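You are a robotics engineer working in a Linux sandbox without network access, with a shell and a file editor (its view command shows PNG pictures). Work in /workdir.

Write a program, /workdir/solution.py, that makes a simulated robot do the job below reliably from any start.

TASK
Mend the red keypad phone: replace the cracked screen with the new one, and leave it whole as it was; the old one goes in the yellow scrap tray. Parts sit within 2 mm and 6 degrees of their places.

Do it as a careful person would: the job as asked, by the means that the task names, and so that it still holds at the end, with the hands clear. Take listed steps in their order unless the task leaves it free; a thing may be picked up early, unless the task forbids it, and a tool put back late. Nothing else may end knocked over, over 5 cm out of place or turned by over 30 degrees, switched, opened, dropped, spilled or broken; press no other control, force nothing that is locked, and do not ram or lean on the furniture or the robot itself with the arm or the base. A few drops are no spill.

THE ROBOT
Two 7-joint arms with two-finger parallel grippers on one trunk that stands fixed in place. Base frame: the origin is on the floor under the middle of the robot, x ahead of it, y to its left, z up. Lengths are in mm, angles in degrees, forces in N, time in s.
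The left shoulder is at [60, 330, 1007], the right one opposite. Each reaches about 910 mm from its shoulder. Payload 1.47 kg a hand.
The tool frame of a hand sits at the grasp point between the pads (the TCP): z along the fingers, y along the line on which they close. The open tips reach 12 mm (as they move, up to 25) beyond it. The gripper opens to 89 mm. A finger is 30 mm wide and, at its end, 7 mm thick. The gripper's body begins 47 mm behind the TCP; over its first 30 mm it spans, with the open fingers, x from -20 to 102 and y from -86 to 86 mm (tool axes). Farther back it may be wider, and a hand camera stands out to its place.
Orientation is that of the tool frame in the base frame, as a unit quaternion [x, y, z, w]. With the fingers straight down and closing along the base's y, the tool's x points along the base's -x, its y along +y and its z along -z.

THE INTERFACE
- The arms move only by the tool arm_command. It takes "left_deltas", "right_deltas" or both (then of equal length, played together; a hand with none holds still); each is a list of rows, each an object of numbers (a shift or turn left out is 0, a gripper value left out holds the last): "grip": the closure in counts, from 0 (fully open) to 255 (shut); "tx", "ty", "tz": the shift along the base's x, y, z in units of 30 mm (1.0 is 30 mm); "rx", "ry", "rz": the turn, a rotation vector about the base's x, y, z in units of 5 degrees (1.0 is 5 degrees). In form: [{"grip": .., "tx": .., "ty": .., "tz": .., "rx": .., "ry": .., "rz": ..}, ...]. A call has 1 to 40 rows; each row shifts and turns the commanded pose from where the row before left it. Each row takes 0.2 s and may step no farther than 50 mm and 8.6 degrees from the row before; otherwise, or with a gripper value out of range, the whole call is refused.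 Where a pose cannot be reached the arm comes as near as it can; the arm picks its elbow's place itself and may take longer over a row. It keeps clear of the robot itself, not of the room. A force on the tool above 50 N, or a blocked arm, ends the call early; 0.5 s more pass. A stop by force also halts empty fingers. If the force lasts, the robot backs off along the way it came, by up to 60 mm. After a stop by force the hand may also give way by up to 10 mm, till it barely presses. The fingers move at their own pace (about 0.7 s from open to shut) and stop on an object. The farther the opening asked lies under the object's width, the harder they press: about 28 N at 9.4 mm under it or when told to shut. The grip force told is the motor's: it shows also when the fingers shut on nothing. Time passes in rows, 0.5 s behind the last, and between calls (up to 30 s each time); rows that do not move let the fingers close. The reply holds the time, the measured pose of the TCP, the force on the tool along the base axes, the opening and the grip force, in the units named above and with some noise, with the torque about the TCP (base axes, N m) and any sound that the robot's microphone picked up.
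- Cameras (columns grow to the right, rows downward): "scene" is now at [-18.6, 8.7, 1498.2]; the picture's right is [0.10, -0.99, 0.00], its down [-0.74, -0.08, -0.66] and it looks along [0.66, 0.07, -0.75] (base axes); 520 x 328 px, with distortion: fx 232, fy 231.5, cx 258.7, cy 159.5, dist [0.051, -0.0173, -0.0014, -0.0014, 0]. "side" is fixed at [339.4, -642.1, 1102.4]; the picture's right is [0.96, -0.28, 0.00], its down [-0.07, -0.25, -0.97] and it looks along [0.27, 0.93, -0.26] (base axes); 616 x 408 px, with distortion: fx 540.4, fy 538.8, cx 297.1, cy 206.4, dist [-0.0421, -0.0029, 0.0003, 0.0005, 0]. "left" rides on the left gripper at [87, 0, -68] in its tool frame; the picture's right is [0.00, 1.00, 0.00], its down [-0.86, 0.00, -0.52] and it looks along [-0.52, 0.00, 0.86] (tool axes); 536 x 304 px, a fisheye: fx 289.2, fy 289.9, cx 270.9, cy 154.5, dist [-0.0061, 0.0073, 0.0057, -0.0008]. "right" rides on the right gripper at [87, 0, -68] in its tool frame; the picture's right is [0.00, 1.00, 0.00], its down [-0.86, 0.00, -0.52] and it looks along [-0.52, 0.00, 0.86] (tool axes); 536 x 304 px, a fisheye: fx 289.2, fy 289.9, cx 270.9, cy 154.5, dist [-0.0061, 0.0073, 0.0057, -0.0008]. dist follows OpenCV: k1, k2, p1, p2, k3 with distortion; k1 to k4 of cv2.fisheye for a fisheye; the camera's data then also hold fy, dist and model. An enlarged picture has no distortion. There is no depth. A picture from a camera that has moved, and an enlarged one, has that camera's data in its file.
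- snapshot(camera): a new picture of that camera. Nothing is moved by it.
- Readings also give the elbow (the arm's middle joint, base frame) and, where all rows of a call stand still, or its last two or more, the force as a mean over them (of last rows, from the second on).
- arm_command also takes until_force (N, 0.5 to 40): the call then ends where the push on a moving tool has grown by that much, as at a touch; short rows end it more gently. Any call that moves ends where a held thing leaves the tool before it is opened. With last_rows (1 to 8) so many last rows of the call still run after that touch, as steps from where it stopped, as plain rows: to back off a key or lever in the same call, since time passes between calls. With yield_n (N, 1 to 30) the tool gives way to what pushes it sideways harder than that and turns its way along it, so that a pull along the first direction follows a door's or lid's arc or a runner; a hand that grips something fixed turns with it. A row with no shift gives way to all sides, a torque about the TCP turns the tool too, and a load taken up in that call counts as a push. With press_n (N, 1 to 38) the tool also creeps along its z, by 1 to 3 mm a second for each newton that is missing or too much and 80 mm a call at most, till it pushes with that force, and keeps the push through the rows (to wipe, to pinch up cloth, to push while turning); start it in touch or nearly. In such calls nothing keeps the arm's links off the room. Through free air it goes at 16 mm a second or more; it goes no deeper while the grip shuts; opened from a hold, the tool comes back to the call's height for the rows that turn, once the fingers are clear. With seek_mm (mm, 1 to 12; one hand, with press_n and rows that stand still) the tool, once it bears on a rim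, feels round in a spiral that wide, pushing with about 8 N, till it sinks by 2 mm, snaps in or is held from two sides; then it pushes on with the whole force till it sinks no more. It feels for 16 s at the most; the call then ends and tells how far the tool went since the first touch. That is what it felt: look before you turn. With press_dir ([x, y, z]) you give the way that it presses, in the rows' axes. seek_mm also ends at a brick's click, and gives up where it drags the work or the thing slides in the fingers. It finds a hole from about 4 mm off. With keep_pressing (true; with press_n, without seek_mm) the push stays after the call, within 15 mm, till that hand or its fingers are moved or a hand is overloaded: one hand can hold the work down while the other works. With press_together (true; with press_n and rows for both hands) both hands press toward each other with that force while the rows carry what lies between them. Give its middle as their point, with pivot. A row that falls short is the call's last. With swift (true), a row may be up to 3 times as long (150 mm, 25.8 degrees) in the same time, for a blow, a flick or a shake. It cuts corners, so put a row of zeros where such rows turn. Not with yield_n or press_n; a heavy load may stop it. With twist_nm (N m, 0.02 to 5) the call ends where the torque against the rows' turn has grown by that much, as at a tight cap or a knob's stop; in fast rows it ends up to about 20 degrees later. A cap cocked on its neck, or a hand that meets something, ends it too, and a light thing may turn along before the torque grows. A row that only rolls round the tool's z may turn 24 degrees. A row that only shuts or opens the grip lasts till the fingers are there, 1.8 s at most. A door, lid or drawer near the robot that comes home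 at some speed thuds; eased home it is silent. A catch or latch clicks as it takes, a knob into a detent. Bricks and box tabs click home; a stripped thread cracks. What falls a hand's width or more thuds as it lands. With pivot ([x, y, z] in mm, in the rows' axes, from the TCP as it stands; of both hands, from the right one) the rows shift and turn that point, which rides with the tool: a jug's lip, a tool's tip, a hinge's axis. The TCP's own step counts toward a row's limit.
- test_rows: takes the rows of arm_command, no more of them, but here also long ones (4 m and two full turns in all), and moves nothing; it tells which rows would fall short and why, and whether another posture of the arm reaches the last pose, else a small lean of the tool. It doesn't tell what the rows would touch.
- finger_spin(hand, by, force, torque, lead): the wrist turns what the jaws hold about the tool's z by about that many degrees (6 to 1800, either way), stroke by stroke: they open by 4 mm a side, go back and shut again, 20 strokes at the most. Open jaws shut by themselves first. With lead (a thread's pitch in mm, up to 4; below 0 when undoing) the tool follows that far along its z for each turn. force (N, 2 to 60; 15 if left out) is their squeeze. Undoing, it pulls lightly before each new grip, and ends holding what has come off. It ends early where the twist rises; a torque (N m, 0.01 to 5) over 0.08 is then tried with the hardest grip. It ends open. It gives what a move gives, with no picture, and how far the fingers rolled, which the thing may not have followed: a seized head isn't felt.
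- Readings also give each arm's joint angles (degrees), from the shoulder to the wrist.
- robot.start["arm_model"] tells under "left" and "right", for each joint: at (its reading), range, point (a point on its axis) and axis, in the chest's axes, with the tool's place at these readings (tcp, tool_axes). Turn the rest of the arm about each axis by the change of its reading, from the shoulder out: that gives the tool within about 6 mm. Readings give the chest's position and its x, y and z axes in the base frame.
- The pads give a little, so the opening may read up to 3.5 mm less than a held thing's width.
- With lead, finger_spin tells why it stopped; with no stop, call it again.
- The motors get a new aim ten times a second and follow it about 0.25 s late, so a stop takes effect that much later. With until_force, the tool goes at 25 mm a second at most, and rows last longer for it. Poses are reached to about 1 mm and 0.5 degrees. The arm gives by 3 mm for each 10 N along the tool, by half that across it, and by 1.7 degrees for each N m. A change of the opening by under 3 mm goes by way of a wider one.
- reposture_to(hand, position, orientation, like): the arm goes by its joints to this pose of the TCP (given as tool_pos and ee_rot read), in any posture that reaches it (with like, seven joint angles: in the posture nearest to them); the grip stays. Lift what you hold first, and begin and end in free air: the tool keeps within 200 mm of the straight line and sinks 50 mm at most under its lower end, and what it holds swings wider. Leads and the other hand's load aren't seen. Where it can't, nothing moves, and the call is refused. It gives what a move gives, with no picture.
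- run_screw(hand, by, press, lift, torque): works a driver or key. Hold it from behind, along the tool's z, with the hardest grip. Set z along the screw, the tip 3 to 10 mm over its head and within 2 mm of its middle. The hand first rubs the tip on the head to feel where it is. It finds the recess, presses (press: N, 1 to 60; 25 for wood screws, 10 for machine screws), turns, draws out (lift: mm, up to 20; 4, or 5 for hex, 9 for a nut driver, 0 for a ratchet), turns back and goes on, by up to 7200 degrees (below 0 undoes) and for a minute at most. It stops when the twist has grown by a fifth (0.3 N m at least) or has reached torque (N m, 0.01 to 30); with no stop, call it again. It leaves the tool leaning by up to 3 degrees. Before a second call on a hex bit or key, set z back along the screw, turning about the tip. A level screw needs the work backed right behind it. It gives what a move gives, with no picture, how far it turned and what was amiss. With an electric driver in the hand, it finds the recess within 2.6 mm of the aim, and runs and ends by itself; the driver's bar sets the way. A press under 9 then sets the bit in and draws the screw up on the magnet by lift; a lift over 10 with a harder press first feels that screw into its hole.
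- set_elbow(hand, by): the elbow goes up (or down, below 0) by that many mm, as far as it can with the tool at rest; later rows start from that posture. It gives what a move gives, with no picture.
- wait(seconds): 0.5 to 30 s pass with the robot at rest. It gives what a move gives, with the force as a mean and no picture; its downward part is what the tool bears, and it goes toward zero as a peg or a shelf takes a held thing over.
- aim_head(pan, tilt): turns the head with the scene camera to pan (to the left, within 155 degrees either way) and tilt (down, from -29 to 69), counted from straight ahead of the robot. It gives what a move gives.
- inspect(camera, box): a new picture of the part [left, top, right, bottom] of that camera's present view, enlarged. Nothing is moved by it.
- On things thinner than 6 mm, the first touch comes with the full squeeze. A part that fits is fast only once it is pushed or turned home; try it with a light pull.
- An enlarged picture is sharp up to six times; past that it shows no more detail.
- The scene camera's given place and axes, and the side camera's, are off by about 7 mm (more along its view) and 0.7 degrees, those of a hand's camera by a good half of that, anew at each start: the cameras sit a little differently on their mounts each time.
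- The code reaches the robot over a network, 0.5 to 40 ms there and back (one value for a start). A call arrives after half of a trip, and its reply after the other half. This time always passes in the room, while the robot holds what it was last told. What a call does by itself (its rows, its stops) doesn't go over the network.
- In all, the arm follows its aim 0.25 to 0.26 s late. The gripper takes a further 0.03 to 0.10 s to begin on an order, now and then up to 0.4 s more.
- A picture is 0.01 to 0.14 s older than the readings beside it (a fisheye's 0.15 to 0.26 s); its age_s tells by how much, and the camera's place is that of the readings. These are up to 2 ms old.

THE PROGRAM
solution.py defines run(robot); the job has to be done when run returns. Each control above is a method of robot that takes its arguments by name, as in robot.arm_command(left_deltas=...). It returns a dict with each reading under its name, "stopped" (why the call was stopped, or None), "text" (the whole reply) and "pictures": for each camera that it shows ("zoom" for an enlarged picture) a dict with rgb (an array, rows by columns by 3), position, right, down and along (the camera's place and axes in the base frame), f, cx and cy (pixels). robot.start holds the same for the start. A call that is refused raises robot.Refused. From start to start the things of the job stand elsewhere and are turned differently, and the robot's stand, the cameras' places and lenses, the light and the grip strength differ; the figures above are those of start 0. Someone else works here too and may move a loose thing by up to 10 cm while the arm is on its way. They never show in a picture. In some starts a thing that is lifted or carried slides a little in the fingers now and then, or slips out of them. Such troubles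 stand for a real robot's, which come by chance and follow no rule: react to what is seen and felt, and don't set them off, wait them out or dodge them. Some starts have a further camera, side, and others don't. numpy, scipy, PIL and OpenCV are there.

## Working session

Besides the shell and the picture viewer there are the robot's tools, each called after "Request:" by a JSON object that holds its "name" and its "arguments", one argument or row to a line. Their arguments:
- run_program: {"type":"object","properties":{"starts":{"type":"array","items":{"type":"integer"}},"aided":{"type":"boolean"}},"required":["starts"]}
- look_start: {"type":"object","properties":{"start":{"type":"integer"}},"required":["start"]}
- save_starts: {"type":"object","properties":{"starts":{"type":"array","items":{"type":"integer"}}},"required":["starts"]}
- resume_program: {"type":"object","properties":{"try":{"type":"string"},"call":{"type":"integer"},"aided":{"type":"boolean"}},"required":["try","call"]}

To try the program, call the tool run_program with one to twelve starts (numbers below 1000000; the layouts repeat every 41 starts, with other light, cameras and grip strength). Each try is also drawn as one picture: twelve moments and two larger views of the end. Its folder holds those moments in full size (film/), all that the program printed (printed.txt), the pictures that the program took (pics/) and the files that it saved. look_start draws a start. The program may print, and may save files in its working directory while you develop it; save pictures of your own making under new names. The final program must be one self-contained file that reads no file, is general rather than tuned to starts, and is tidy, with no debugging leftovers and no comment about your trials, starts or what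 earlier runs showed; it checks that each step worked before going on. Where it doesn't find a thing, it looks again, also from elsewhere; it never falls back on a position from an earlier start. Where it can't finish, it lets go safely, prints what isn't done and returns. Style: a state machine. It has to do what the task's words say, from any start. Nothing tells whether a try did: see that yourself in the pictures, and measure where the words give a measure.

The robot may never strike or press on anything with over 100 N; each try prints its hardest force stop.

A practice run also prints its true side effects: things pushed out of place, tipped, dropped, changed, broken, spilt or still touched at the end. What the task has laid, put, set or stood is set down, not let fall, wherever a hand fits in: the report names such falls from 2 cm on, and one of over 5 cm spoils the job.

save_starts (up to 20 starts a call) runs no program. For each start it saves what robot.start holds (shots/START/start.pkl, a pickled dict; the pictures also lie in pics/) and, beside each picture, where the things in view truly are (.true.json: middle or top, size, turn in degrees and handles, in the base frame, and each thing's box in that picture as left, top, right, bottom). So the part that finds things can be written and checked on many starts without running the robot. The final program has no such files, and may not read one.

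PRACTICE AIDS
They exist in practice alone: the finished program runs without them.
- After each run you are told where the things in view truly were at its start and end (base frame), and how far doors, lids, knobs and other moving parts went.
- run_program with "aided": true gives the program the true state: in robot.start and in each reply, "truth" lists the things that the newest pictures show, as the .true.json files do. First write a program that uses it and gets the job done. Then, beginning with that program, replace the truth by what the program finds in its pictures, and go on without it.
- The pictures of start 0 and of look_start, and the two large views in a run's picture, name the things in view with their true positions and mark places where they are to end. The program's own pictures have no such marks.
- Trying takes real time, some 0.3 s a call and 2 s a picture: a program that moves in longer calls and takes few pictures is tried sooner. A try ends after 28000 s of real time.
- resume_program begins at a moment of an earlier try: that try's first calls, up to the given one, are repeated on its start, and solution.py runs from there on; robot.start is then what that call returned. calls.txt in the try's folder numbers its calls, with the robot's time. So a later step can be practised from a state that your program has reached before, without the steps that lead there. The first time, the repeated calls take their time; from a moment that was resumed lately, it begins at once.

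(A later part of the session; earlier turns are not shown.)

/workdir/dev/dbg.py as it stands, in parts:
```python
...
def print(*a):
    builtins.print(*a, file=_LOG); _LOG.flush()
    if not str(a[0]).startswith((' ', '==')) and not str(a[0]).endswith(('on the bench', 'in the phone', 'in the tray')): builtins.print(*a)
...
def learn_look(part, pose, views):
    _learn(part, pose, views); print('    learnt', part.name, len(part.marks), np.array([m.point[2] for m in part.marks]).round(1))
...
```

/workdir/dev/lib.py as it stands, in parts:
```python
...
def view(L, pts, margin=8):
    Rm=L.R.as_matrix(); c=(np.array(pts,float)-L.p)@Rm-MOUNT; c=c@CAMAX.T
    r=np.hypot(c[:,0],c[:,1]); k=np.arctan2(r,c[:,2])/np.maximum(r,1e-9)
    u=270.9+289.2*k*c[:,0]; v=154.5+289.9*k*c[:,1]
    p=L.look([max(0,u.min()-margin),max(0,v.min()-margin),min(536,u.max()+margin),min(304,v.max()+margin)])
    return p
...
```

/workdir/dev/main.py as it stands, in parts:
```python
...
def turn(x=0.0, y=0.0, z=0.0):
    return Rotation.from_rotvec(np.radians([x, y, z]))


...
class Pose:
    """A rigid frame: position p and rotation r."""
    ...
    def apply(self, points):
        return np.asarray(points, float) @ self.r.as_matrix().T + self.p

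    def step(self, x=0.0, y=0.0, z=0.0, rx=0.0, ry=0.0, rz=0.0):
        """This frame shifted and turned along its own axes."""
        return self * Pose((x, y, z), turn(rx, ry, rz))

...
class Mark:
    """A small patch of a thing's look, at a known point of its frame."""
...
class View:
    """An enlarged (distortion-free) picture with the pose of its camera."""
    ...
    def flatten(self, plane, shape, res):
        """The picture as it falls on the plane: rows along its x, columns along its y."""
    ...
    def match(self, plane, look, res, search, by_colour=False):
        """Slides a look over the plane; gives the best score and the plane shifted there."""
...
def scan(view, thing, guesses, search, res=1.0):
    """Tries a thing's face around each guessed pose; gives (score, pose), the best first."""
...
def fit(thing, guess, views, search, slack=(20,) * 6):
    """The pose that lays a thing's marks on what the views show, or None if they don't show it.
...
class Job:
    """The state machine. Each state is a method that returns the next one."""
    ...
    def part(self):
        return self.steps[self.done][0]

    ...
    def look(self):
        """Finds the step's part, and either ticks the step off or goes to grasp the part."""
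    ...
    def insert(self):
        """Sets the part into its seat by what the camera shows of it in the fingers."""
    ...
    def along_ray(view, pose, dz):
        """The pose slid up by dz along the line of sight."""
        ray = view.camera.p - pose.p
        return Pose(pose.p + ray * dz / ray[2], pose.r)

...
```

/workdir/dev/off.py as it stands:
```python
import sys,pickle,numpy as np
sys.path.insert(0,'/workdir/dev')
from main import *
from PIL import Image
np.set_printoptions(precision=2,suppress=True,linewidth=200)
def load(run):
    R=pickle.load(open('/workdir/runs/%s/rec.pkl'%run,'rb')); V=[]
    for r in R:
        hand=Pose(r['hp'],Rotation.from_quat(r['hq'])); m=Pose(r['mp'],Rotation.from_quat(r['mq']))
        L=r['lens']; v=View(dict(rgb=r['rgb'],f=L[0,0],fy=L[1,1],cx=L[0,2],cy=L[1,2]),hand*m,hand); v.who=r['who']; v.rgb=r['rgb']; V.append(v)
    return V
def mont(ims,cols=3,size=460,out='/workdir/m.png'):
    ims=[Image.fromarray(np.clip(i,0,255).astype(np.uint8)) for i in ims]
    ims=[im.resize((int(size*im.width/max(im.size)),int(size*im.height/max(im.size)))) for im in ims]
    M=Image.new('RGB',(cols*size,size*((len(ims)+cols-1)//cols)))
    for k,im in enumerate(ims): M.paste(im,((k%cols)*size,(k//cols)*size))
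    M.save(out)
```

View /workdir/m.png

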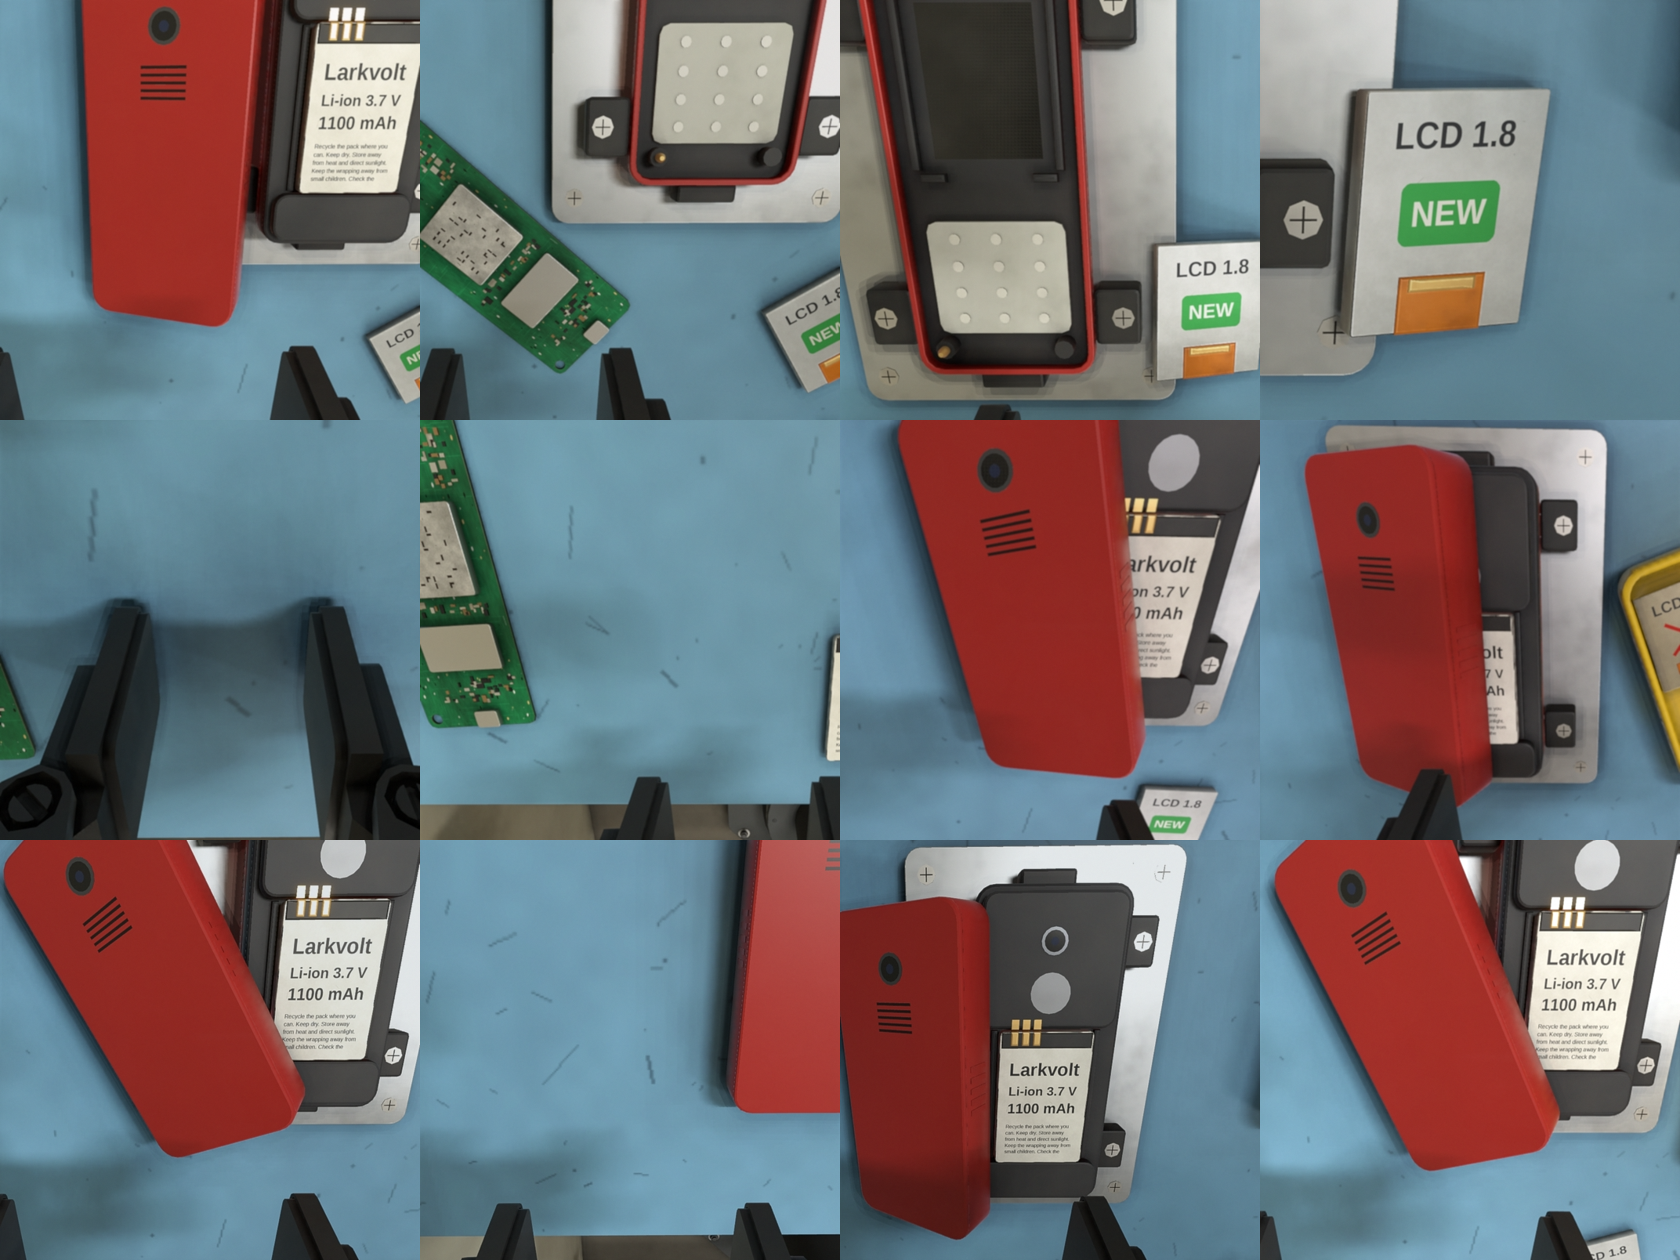

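```bash
cd /workdir && cat > dev/cases.py <<'E'
import sys,pickle,re,glob,os; sys.path.insert(0,'/workdir/dev')
from off import *
class R: start=pickle.load(open('/workdir/shots/13/start.pkl','rb'))
def num(s): return np.array(re.findall(r'-?\d+\.?\d*',s),float)
def build(run):
    d='/workdir/runs/'+run; L=open((glob.glob(d+'/log.txt')+[d+'/printed.txt'])[0]).read().split('\n'); V=load(run)
    J=Job(R); c=[l for l in L if l.startswith('    cal')][-1]; v=num(c.split("'")[1]); J.phone.pose=Pose(v[:3],turn(*v[3:]))
    P={p.name:p for p in J.parts}
    for i,l in enumerate(L):
        if l.startswith('    learnt'):
            name=re.match(r'    learnt ([a-z ]+) \d',l).group(1)
            g=next(x for x in L[i:] if 'fit grasp 4' in x); ks=[int(k) for k in num(g.split('[')[1].split(']')[0])][:3]
            learn_look(P[name],J.phone.pose.step(*P[name].seat),[V[k] for k in ks])
    return J,P,V,L
def cases(run):
    J,P,V,L=build(run); out=[]; seen=set(); name=None; st=''
    for i,l in enumerate(L):
        if l.startswith('=='): st=l.split()[1]
        m=re.match(r'    scan locate ([a-z ]+) ',l)
        if m: name=m.group(1)
        m=re.match(r'    fit locate 1 \[(\d+)\] (.*)',l)
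        if m and int(m.group(1)) not in seen:
            k=int(m.group(1)); seen.add(k)
            t=next((x for x in L[i:] if x.startswith('    truth') and name in x),None)
            out.append((k,name,st,'None' not in m.group(2),None if t is None else num(t)))
    return J,P,V,out
def rough_of(view,part,J):
    # the point that the view was aimed at: middle of the picture, 180 mm away
    h,w=view.rgb.shape[:2]; ray=np.linalg.solve(view.lens,[w/2,h/2,1]); ray=view.camera.r.apply(ray/np.linalg.norm(ray))
    return Pose(view.camera.p+ray*(J.bench+part.face_z-view.camera.p[2])/ray[2]-(0,0,part.face_z))
E
cat > t.py <<'E'
import sys; sys.path.insert(0,'dev')
from cases import *
import time
S={}
for run in ('025_start11','025_start13','025_start7','025_start14','024_start7'):
    J,P,V,C=cases(run)
    for k,name,st,ok,t in C:
        if t is None: continue
        r=rough_of(V[k],P[name],J); dist=np.linalg.norm(r.p[:2]-t[:2])
        if (not ok and dist<75) or (t[4]>8 and dist<75):
            print(run,k,name,st,ok,t,round(dist))
            S[run,k]=(V[k].rgb,V[k].lens,V[k].camera.p,V[k].camera.r.as_quat(),name,P[name].face,[(m.point,m.look) for m in P[name].marks],r.p,t,J.bench,ok)
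pickle.dump(S,open('dev/loc.pkl','wb'))
E
time python3 t.py
```

```text
025_start11 14 cover look False [670. 272. 758. -91.  18.] 25
025_start11 16 cover search True [670. 272. 758. -91.  18.] 2
025_start11 60 board look False [610. 285. 743. -41.   0.] 56
025_start11 81 cracked screen look True [719. 145. 747. -81.  14.] 11
025_start11 98 new screen look True [657. 147. 747. -91.  17.] 58
025_start11 101 new screen search True [657. 147. 747. -91.  17.] 6
025_start11 114 board look False [545. 284. 743. -87.   0.] 70
025_start11 135 inner frame look True [660. 253. 757. -79.  25.] 26
025_start11 149 battery look True [616. 163. 749. -99.  13.] 45
025_start11 163 cover look True [698. 279. 758. -83.  18.] 44
025_start13 14 cover look False [533. 195. 770. -73.  29.] 15
025_start13 16 cover search True [533. 195. 770. -73.  29.] 11
025_start13 30 battery look True [451. 176. 747. -90.   9.] 26
025_start13 44 inner frame look True [524. 191. 765. -95.  20.] 21
025_start13 58 board look True [544. 233. 747. -90.  11.] 9
025_start13 105 board look True [543. 231. 747. -90.  11.] 24
025_start13 124 inner frame look True [487. 211. 756. -86.  22.] 31
025_start13 155 cover look False [550. 183. 770. -90.  28.] 21
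025_start13 157 cover search True [550. 183. 770. -90.  28.] 6
025_start7 14 cover look False [684. 218. 767. -58.  29.] 32
025_start7 16 cover search True [684. 218. 767. -58.  29.] 7
025_start7 45 inner frame look True [634. 161. 764. -91.  16.] 17
025_start7 59 board look True [647. 178. 768. -89.  14.] 8
025_start7 86 new screen search True [535. -19. 748. -91.  14.] 10
025_start7 91 new screen look True [611. 195. 748. -78.  10.] 24
025_start7 119 inner frame look True [666. 153. 770. -90.  12.] 30
025_start7 147 cover look False [692. 209. 765. -88.  35.] 55
025_start7 149 cover search True [692. 209. 765. -88.  35.] 4
025_start14 14 cover look False [632. 214. 767. -61.  30.] 27
025_start14 16 cover search True [632. 214. 767. -61.  30.] 8
025_start14 44 inner frame look True [595. 178. 763. -73.  22.] 8
025_start14 58 board look True [646. 229. 747. -90.  12.] 2
025_start14 73 cracked screen look False [637.  94. 755. -91.  50.] 13
024_start7 57 new screen search True [535. -19. 748. -91.  14.] 9
024_start7 77 board look True [659. 219. 753. -89.  23.] 44
024_start7 81 board look True [660. 218. 752. -90.  26.] 9
024_start7 85 board look True [661. 214. 753. -90.  29.] 9
real	0m8.596s
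user	0m6.639s
sys	0m2.163s
```

```bash
cd /workdir && cat > t.py <<'E'
import sys; sys.path.insert(0,'dev')
from cases import *
import main, time
S=pickle.load(open('dev/loc.pkl','rb'))
W=float(sys.argv[1]); RES0=float(sys.argv[2])
def match(self, plane, look, res, search, by_colour=False):
    margin = int(np.ceil(search * res))
    seen = self.flatten(plane, np.add(look.shape[:2], 2 * margin), res)
    scores = cv2.matchTemplate(seen, look, cv2.TM_CCOEFF_NORMED)
    if by_colour:
        scores = (1-W)*scores+W*cv2.matchTemplate(seen.reshape(len(seen), -1), look.reshape(len(look), -1), cv2.TM_CCOEFF_NORMED)[:, ::3]
    i, j = np.unravel_index(np.argmax(scores[1:-1, 1:-1]), np.subtract(scores.shape, 2))
    shift = []
    for k, (low, mid, high) in ((i, scores[i:i + 3, j + 1]), (j, scores[i + 1, j:j + 3])):
        between = np.clip((high - low) / max(4 * mid - 2 * low - 2 * high, 1e-6), -1, 1)
        shift.append((k + 1 + between - margin) / res)
    return float(scores[i + 1, j + 1]), plane.step(*shift)
View.match=match
def climb(view,thing,pose):
    for size in (1,1,1,1,0.5,0.5,0.5,0.25,0.25):
        face=pose.step(z=thing.face_z)
        moves=[face]
        for s in (-size,size):
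            moves+=[face.step(rx=14*s),face.step(ry=14*s),face.step(rz=5*s),Job.along_ray(view,face,10*s)]
        score,pose=scan(view,thing,[m.step(z=-thing.face_z) for m in moves],5,1.2)[0]
    return score,pose
tot=0
for (run,k),(rgb,L,cp,cq,name,face,marks,rp,t,bench,ok) in S.items():
    view=View(dict(rgb=rgb,f=L[0,0],fy=L[1,1],cx=L[0,2],cy=L[1,2]),Pose(cp,Rotation.from_quat(cq)))
    part={p.name:p for p in Job(R).parts}[name]; part.face=face; part.marks=[Mark(*m) for m in marks]
    t0=time.process_time()
    rough=Pose(rp)
    rough=Job.along_ray(view,rough,10)
    guesses=[rough.step(x,y,rz=yaw).step(rx=rx,ry=ry) for x,y,yaw,(rx,ry) in product((-40,0,40),(-40,0,40),range(-48,49,12),((0,0),(25,0),(-25,0),(50,0),(-50,0),(0,40),(0,-40)))]
    hits=scan(view,part,guesses,22,RES0)[:4]
    res=sorted((climb(view,part,p) for _,p in hits),key=lambda h:-h[0])
    p=None
    for n,(s,q) in enumerate(res):
        p=fit(part,q,[view],4,(8,)*6)
        if p is not None: break
    c=q.apply([0,0,part.size[2]/2]) if p is None else p.apply([0,0,part.size[2]/2]); r=(p or q).r
    tot+=p is not None
    if p is None or np.abs(c-t[:3]).max()>4 or len(sys.argv)>3: print(run,k,name,ok,'->',p is not None,n,'%.2f %.2f'%(hits[0][0],s),c-t[:3],'yaw %.0f/%.0f tilt %.0f/%.0f'%((p or q).yaw-90,t[3],np.degrees(np.arccos(r.as_matrix()[2,2])),t[4]),'%.1fs'%(time.process_time()-t0), rgb.shape)
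print(tot,len(S))
E
export OMP_NUM_THREADS=1; (python3 t.py 0.5 0.6 v > a.txt &  python3 t.py 0.3 0.8 > b.txt; wait); cat a.txt b.txt
```

```text
025_start11 14 cover False -> True 1 0.60 0.63 [ 0.19 -0.47  0.47] yaw -91/-91 tilt 19/18 4.3s (536, 536, 3)
025_start11 16 cover True -> True 0 0.83 0.92 [ 0.12 -0.36  0.52] yaw -91/-91 tilt 18/18 4.3s (536, 536, 3)
025_start11 60 board False -> True 0 0.78 0.90 [ 0.12 -0.44  0.43] yaw -42/-41 tilt 0/0 3.8s (536, 536, 3)
025_start11 81 cracked screen True -> True 0 0.85 0.94 [0.37 0.33 0.74] yaw -82/-81 tilt 15/14 2.1s (536, 536, 3)
025_start11 98 new screen True -> True 0 0.84 0.87 [-0.16  0.3  -0.5 ] yaw -91/-91 tilt 17/17 2.1s (536, 536, 3)
025_start11 101 new screen True -> True 0 0.91 0.92 [0.   0.31 0.39] yaw -91/-91 tilt 17/17 2.1s (536, 536, 3)
025_start11 114 board False -> True 0 0.52 0.75 [-0.25 -0.38  0.2 ] yaw -87/-87 tilt 0/0 3.7s (536, 536, 3)
025_start11 135 inner frame True -> True 0 0.94 0.98 [ 0.04 -0.01  1.01] yaw -79/-79 tilt 25/25 4.3s (536, 536, 3)
025_start11 149 battery True -> True 0 0.75 0.95 [-0.49  0.09  0.23] yaw -100/-99 tilt 13/13 2.1s (536, 536, 3)
025_start11 163 cover True -> True 0 0.76 0.92 [-0.03 -0.56  0.53] yaw -83/-83 tilt 19/18 4.5s (536, 536, 3)
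025_start13 14 cover False -> True 0 0.71 0.72 [-0.07 -0.61  0.39] yaw -74/-73 tilt 29/29 4.5s (536, 536, 3)
025_start13 16 cover True -> True 0 0.74 0.83 [ 0.24 -0.58  0.07] yaw -74/-73 tilt 29/29 4.4s (536, 536, 3)
025_start13 30 battery True -> True 0 0.71 0.91 [ 0.05  0.37 -0.18] yaw -90/-90 tilt 9/9 2.2s (536, 536, 3)
025_start13 44 inner frame True -> True 0 0.92 0.98 [-0.21  0.08 -0.21] yaw -93/-95 tilt 20/20 4.2s (536, 536, 3)
025_start13 58 board True -> True 0 0.88 0.97 [-0.54 -0.11 -0.01] yaw -91/-90 tilt 11/11 3.7s (536, 536, 3)
025_start13 105 board True -> True 0 0.89 0.98 [-0.31 -0.76  0.28] yaw -90/-90 tilt 11/11 3.8s (536, 536, 3)
025_start13 124 inner frame True -> True 0 0.93 0.96 [0.13 0.24 0.09] yaw -86/-86 tilt 22/22 4.3s (536, 536, 3)
025_start13 155 cover False -> True 0 0.80 0.87 [ 0.78 -0.13  0.45] yaw -90/-90 tilt 28/28 4.4s (536, 536, 3)
025_start13 157 cover True -> True 0 0.86 0.89 [0.55 0.15 0.59] yaw -90/-90 tilt 29/28 4.4s (536, 536, 3)
025_start7 14 cover False -> True 3 0.64 0.64 [ -0.54   9.28 -10.9 ] yaw -60/-58 tilt 34/29 4.9s (536, 536, 3)
025_start7 16 cover True -> True 0 0.75 0.84 [ 0.79 -0.57  0.46] yaw -60/-58 tilt 30/29 4.4s (536, 536, 3)
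025_start7 45 inner frame True -> True 0 0.79 0.96 [-0.02 -0.1  -0.66] yaw -91/-91 tilt 16/16 4.2s (536, 536, 3)
025_start7 59 board True -> True 0 0.81 0.88 [ 0.83 -0.5   0.71] yaw -90/-89 tilt 14/14 3.7s (536, 536, 3)
025_start7 86 new screen True -> True 0 0.83 0.93 [ 0.21 -0.39  0.06] yaw -91/-91 tilt 15/14 2.0s (536, 536, 3)
025_start7 91 new screen True -> True 0 0.88 0.93 [ 0.62 -0.48  0.58] yaw -77/-78 tilt 11/10 2.0s (536, 536, 3)
025_start7 119 inner frame True -> True 0 0.90 0.93 [ 0.13 -0.09 -0.71] yaw -91/-90 tilt 12/12 4.2s (536, 536, 3)
025_start7 147 cover False -> True 0 0.83 0.86 [-0.56  1.07 -0.39] yaw -89/-88 tilt 36/35 4.4s (536, 536, 3)
025_start7 149 cover True -> True 0 0.83 0.88 [-0.14  0.54  0.37] yaw -88/-88 tilt 35/35 4.3s (536, 536, 3)
025_start14 14 cover False -> True 0 0.67 0.69 [ 0.67 -0.18 -0.17] yaw -64/-61 tilt 29/30 4.5s (536, 536, 3)
025_start14 16 cover True -> True 0 0.77 0.85 [ 0.62 -0.13  0.07] yaw -64/-61 tilt 30/30 4.6s (536, 536, 3)
025_start14 44 inner frame True -> True 0 0.89 0.98 [0.02 0.33 0.08] yaw -72/-73 tilt 22/22 4.4s (536, 536, 3)
025_start14 58 board True -> True 0 0.93 0.98 [-0.38 -0.96  0.44] yaw -91/-90 tilt 12/12 3.8s (536, 536, 3)
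025_start14 73 cracked screen False -> True 0 0.81 0.87 [ 0.26  0.15 -0.33] yaw -91/-91 tilt 50/50 2.0s (536, 536, 3)
024_start7 57 new screen True -> True 0 0.86 0.92 [ 0.57 -0.21 -0.87] yaw -91/-91 tilt 15/14 2.1s (536, 536, 3)
024_start7 77 board True -> True 0 0.94 0.94 [0.53 0.11 0.25] yaw -90/-89 tilt 23/23 3.7s (536, 536, 3)
024_start7 81 board True -> True 0 0.91 0.95 [ 0.58 -0.31  0.33] yaw -90/-90 tilt 27/26 3.7s (536, 536, 3)
024_start7 85 board True -> True 0 0.91 0.95 [0.68 0.54 0.4 ] yaw -90/-90 tilt 29/29 3.6s (536, 536, 3)
37 37
025_start7 14 cover False -> True 2 0.51 0.53 [ -0.58   9.25 -10.74] yaw -60/-58 tilt 34/29 5.8s (536, 536, 3)
37 37
```

```bash
cd /workdir && awk '/== judge t=9|== judge t=8/{f=1} /cover: on the bench/{exit} f' runs/025_start11/log.txt | cut -c1-170 | head -60; ls runs/025_start11/pics | head -8; cat runs/025_start11/pics/$(ls runs/025_start11/pics | grep json | head -1) | head -c 600
```

```text
== judge t=95 elbow_y<=298 [44.9, 27.6, -36.4, 107.9, 21.1, 41.0, -1.7]
    pose [670.07 268.83 749.5 ] r[-18.11  -0.2   -0.98] seat 
    truth red battery cover [670.0, 272.0, 758.0] -91.0 18
== grasp t=95 elbow_y<=-1000000000 [44.9, 27.6, -36.4, 107.9, 21.1, 41.0, -1.7]
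    fit grasp 3 [16, 17, 18] [670.01 268.89 749.48] r[-18.1   -0.05  -1.  ] d [-0.06  0.06  0.    0.    0.15 -0.  ]
    aligned [-0.1   0.13  0.18 -0.09  0.   -0.32]
      ! t=109.3 [669.8 278.4 776.7] F [0.1, 0.0, 0.8] w 73.8 ['touch']
      ! t=110.4 [669.8 278.3 776.8] F [-0.4, 0.6, 0.3] w 73.8 ['touch']
    fit grasp 1 [19] [670.33 268.95 749.65] r[-18.14   0.04  -1.09] d [ 0.32  0.02  0.18 -0.04  0.1  -0.07]
    opening 49 -> w 58.9 gf 25.6 [669.8 277.8 778. ]
== lift t=113 elbow_y<=287 [17.8, 44.1, -23.7, 89.7, 42.5, 57.1, -27.1]
    fit check_hold 1 [20] None 
    scan check_hold cover 0.91 [667.97 267.73 786.02] r[-18.3    0.1   -0.83]
    fit check_hold 1 [20] [669.78 268.22 788.69] r[-18.2   0.1  -1. ] d [ 1.8  -0.35  2.7   0.11  0.03 -0.16]
    hold [-0.31 -0.03 -3.3  -0.11  0.03 -0.16] w 58.9 gf 25.3 seat 
== set_down t=118 elbow_y<=281 [18.3, 40.3, -24.8, 89.4, 39.9, 60.5, -24.6]
    fit check_hold 1 [21] [528.7  194.87 784.07] r[-0.03  0.27 -0.41] d [ 0.05  0.02  0.07  0.01 -0.05 -0.02]
    hold [-0.34 -0.01 -3.23 -0.12 -0.02 -0.18] w 58.9 gf 24.7 seat 
    feel 38.5 F3.5 went 38.5 False
      ! t=126.4 [528.6 195.4 775.1] F [0.1, 1.0, 1.3] w 58.9 ['touch']
      ! t=127.6 [529.1 195.2 775.3] F [1.2, 0.8, 1.1] w 58.9 ['touch']
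    feel 10.2 F2.5 went -0.1 True
    fit check_hold 1 [22] [579.51   0.63 783.59] r[-0.25 -0.03 -0.07] d [-0.01 -0.01 -0.08  0.03 -0.06  0.  ]
    hold [-0.3  -0.04 -3.31 -0.15 -0.08 -0.18] w 58.9 gf 25.1 seat 
      ! t=137.1 [580.    1.  779.5] F [0.1, -0.9, -0.2] w 58.9 ['touch']
      ! t=138.1 [580.    1.  779.5] F [-0.2, 0.7, 0.1] w 58.9 ['touch']
    feel 38.1 F3.5 went 33.7 True
    fit check_hold 1 [23] [685.56 418.75 782.88] r[-0.01  0.51  0.06] d [-0.11 -0.01 -0.1   0.01  0.07  0.03]
    hold [-0.22 -0.05 -3.42 -0.16 -0.01 -0.15] w 58.9 gf 24.9 seat 
    feel 37.1 F3.5 went 36.8 False
      ! t=151.3 [685.8 418.7 770.4] F [-0.1, -0.3, 1.3] w 58.9 ['touch']
      ! t=152.6 [685.4 419.1 770.4] F [-0.3, 0.2, 0.2] w 58.9 ['touch']
    feel 10.7 F2.5 went 5.5 True
== release t=153 elbow_y<=303 [12.6, 48.7, -27.7, 84.3, 25.8, 53.4, -22.4]
== look t=155 elbow_y<=300 [12.8, 47.6, -28.0, 84.2, 25.2, 54.5, -22.0]
    scan locate cover 0.99 [685.53 419.16 740.68] r[0.   0.   0.08]
    scan locate cover 0.99 [685.46 419.12 740.68] r[0.   0.   0.08]
    fit locate 1 [24] [685.43 419.25 740.59] r[ 0.21 -0.17  0.07] d [-0.04  0.13 -0.1   0.21 -0.17 -0.01]
    fit locate 2 [24, 25] [685.52 419.08 740.83] r[-0.29 -0.29  0.11] d [ 0.09 -0.17  0.25 -0.5  -0.12  0.03]
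== judge t=162 elbow_y<=301 [25.7, 27.5, -30.3, 106.9, 20.9, 40.8, -15.3]
    pose [685.52 419.08 740.83] r[-0.29 -0.29  0.11] seat 
    truth red battery cover [686.0, 419.0, 749.0] -90.0 0
000_left.json
000_left.png
000_right.json
000_right.png
000_scene.json
000_scene.png
000_side.json
000_side.png
{"position": [330.9, 327.2, 1092.3], "right": [0.0015, 1.0, -0.0009], "down": [0.8562, -0.0008, 0.5166], "along": [0.5166, -0.0015, -0.8562], "f": 289.2, "cx": 270.9, "cy": 154.5, "fy": 289.9, "dist": [-0.0061, 0.0073, 0.0057, -0.0008], "model": "fisheye", "age_s": 0.218}
```

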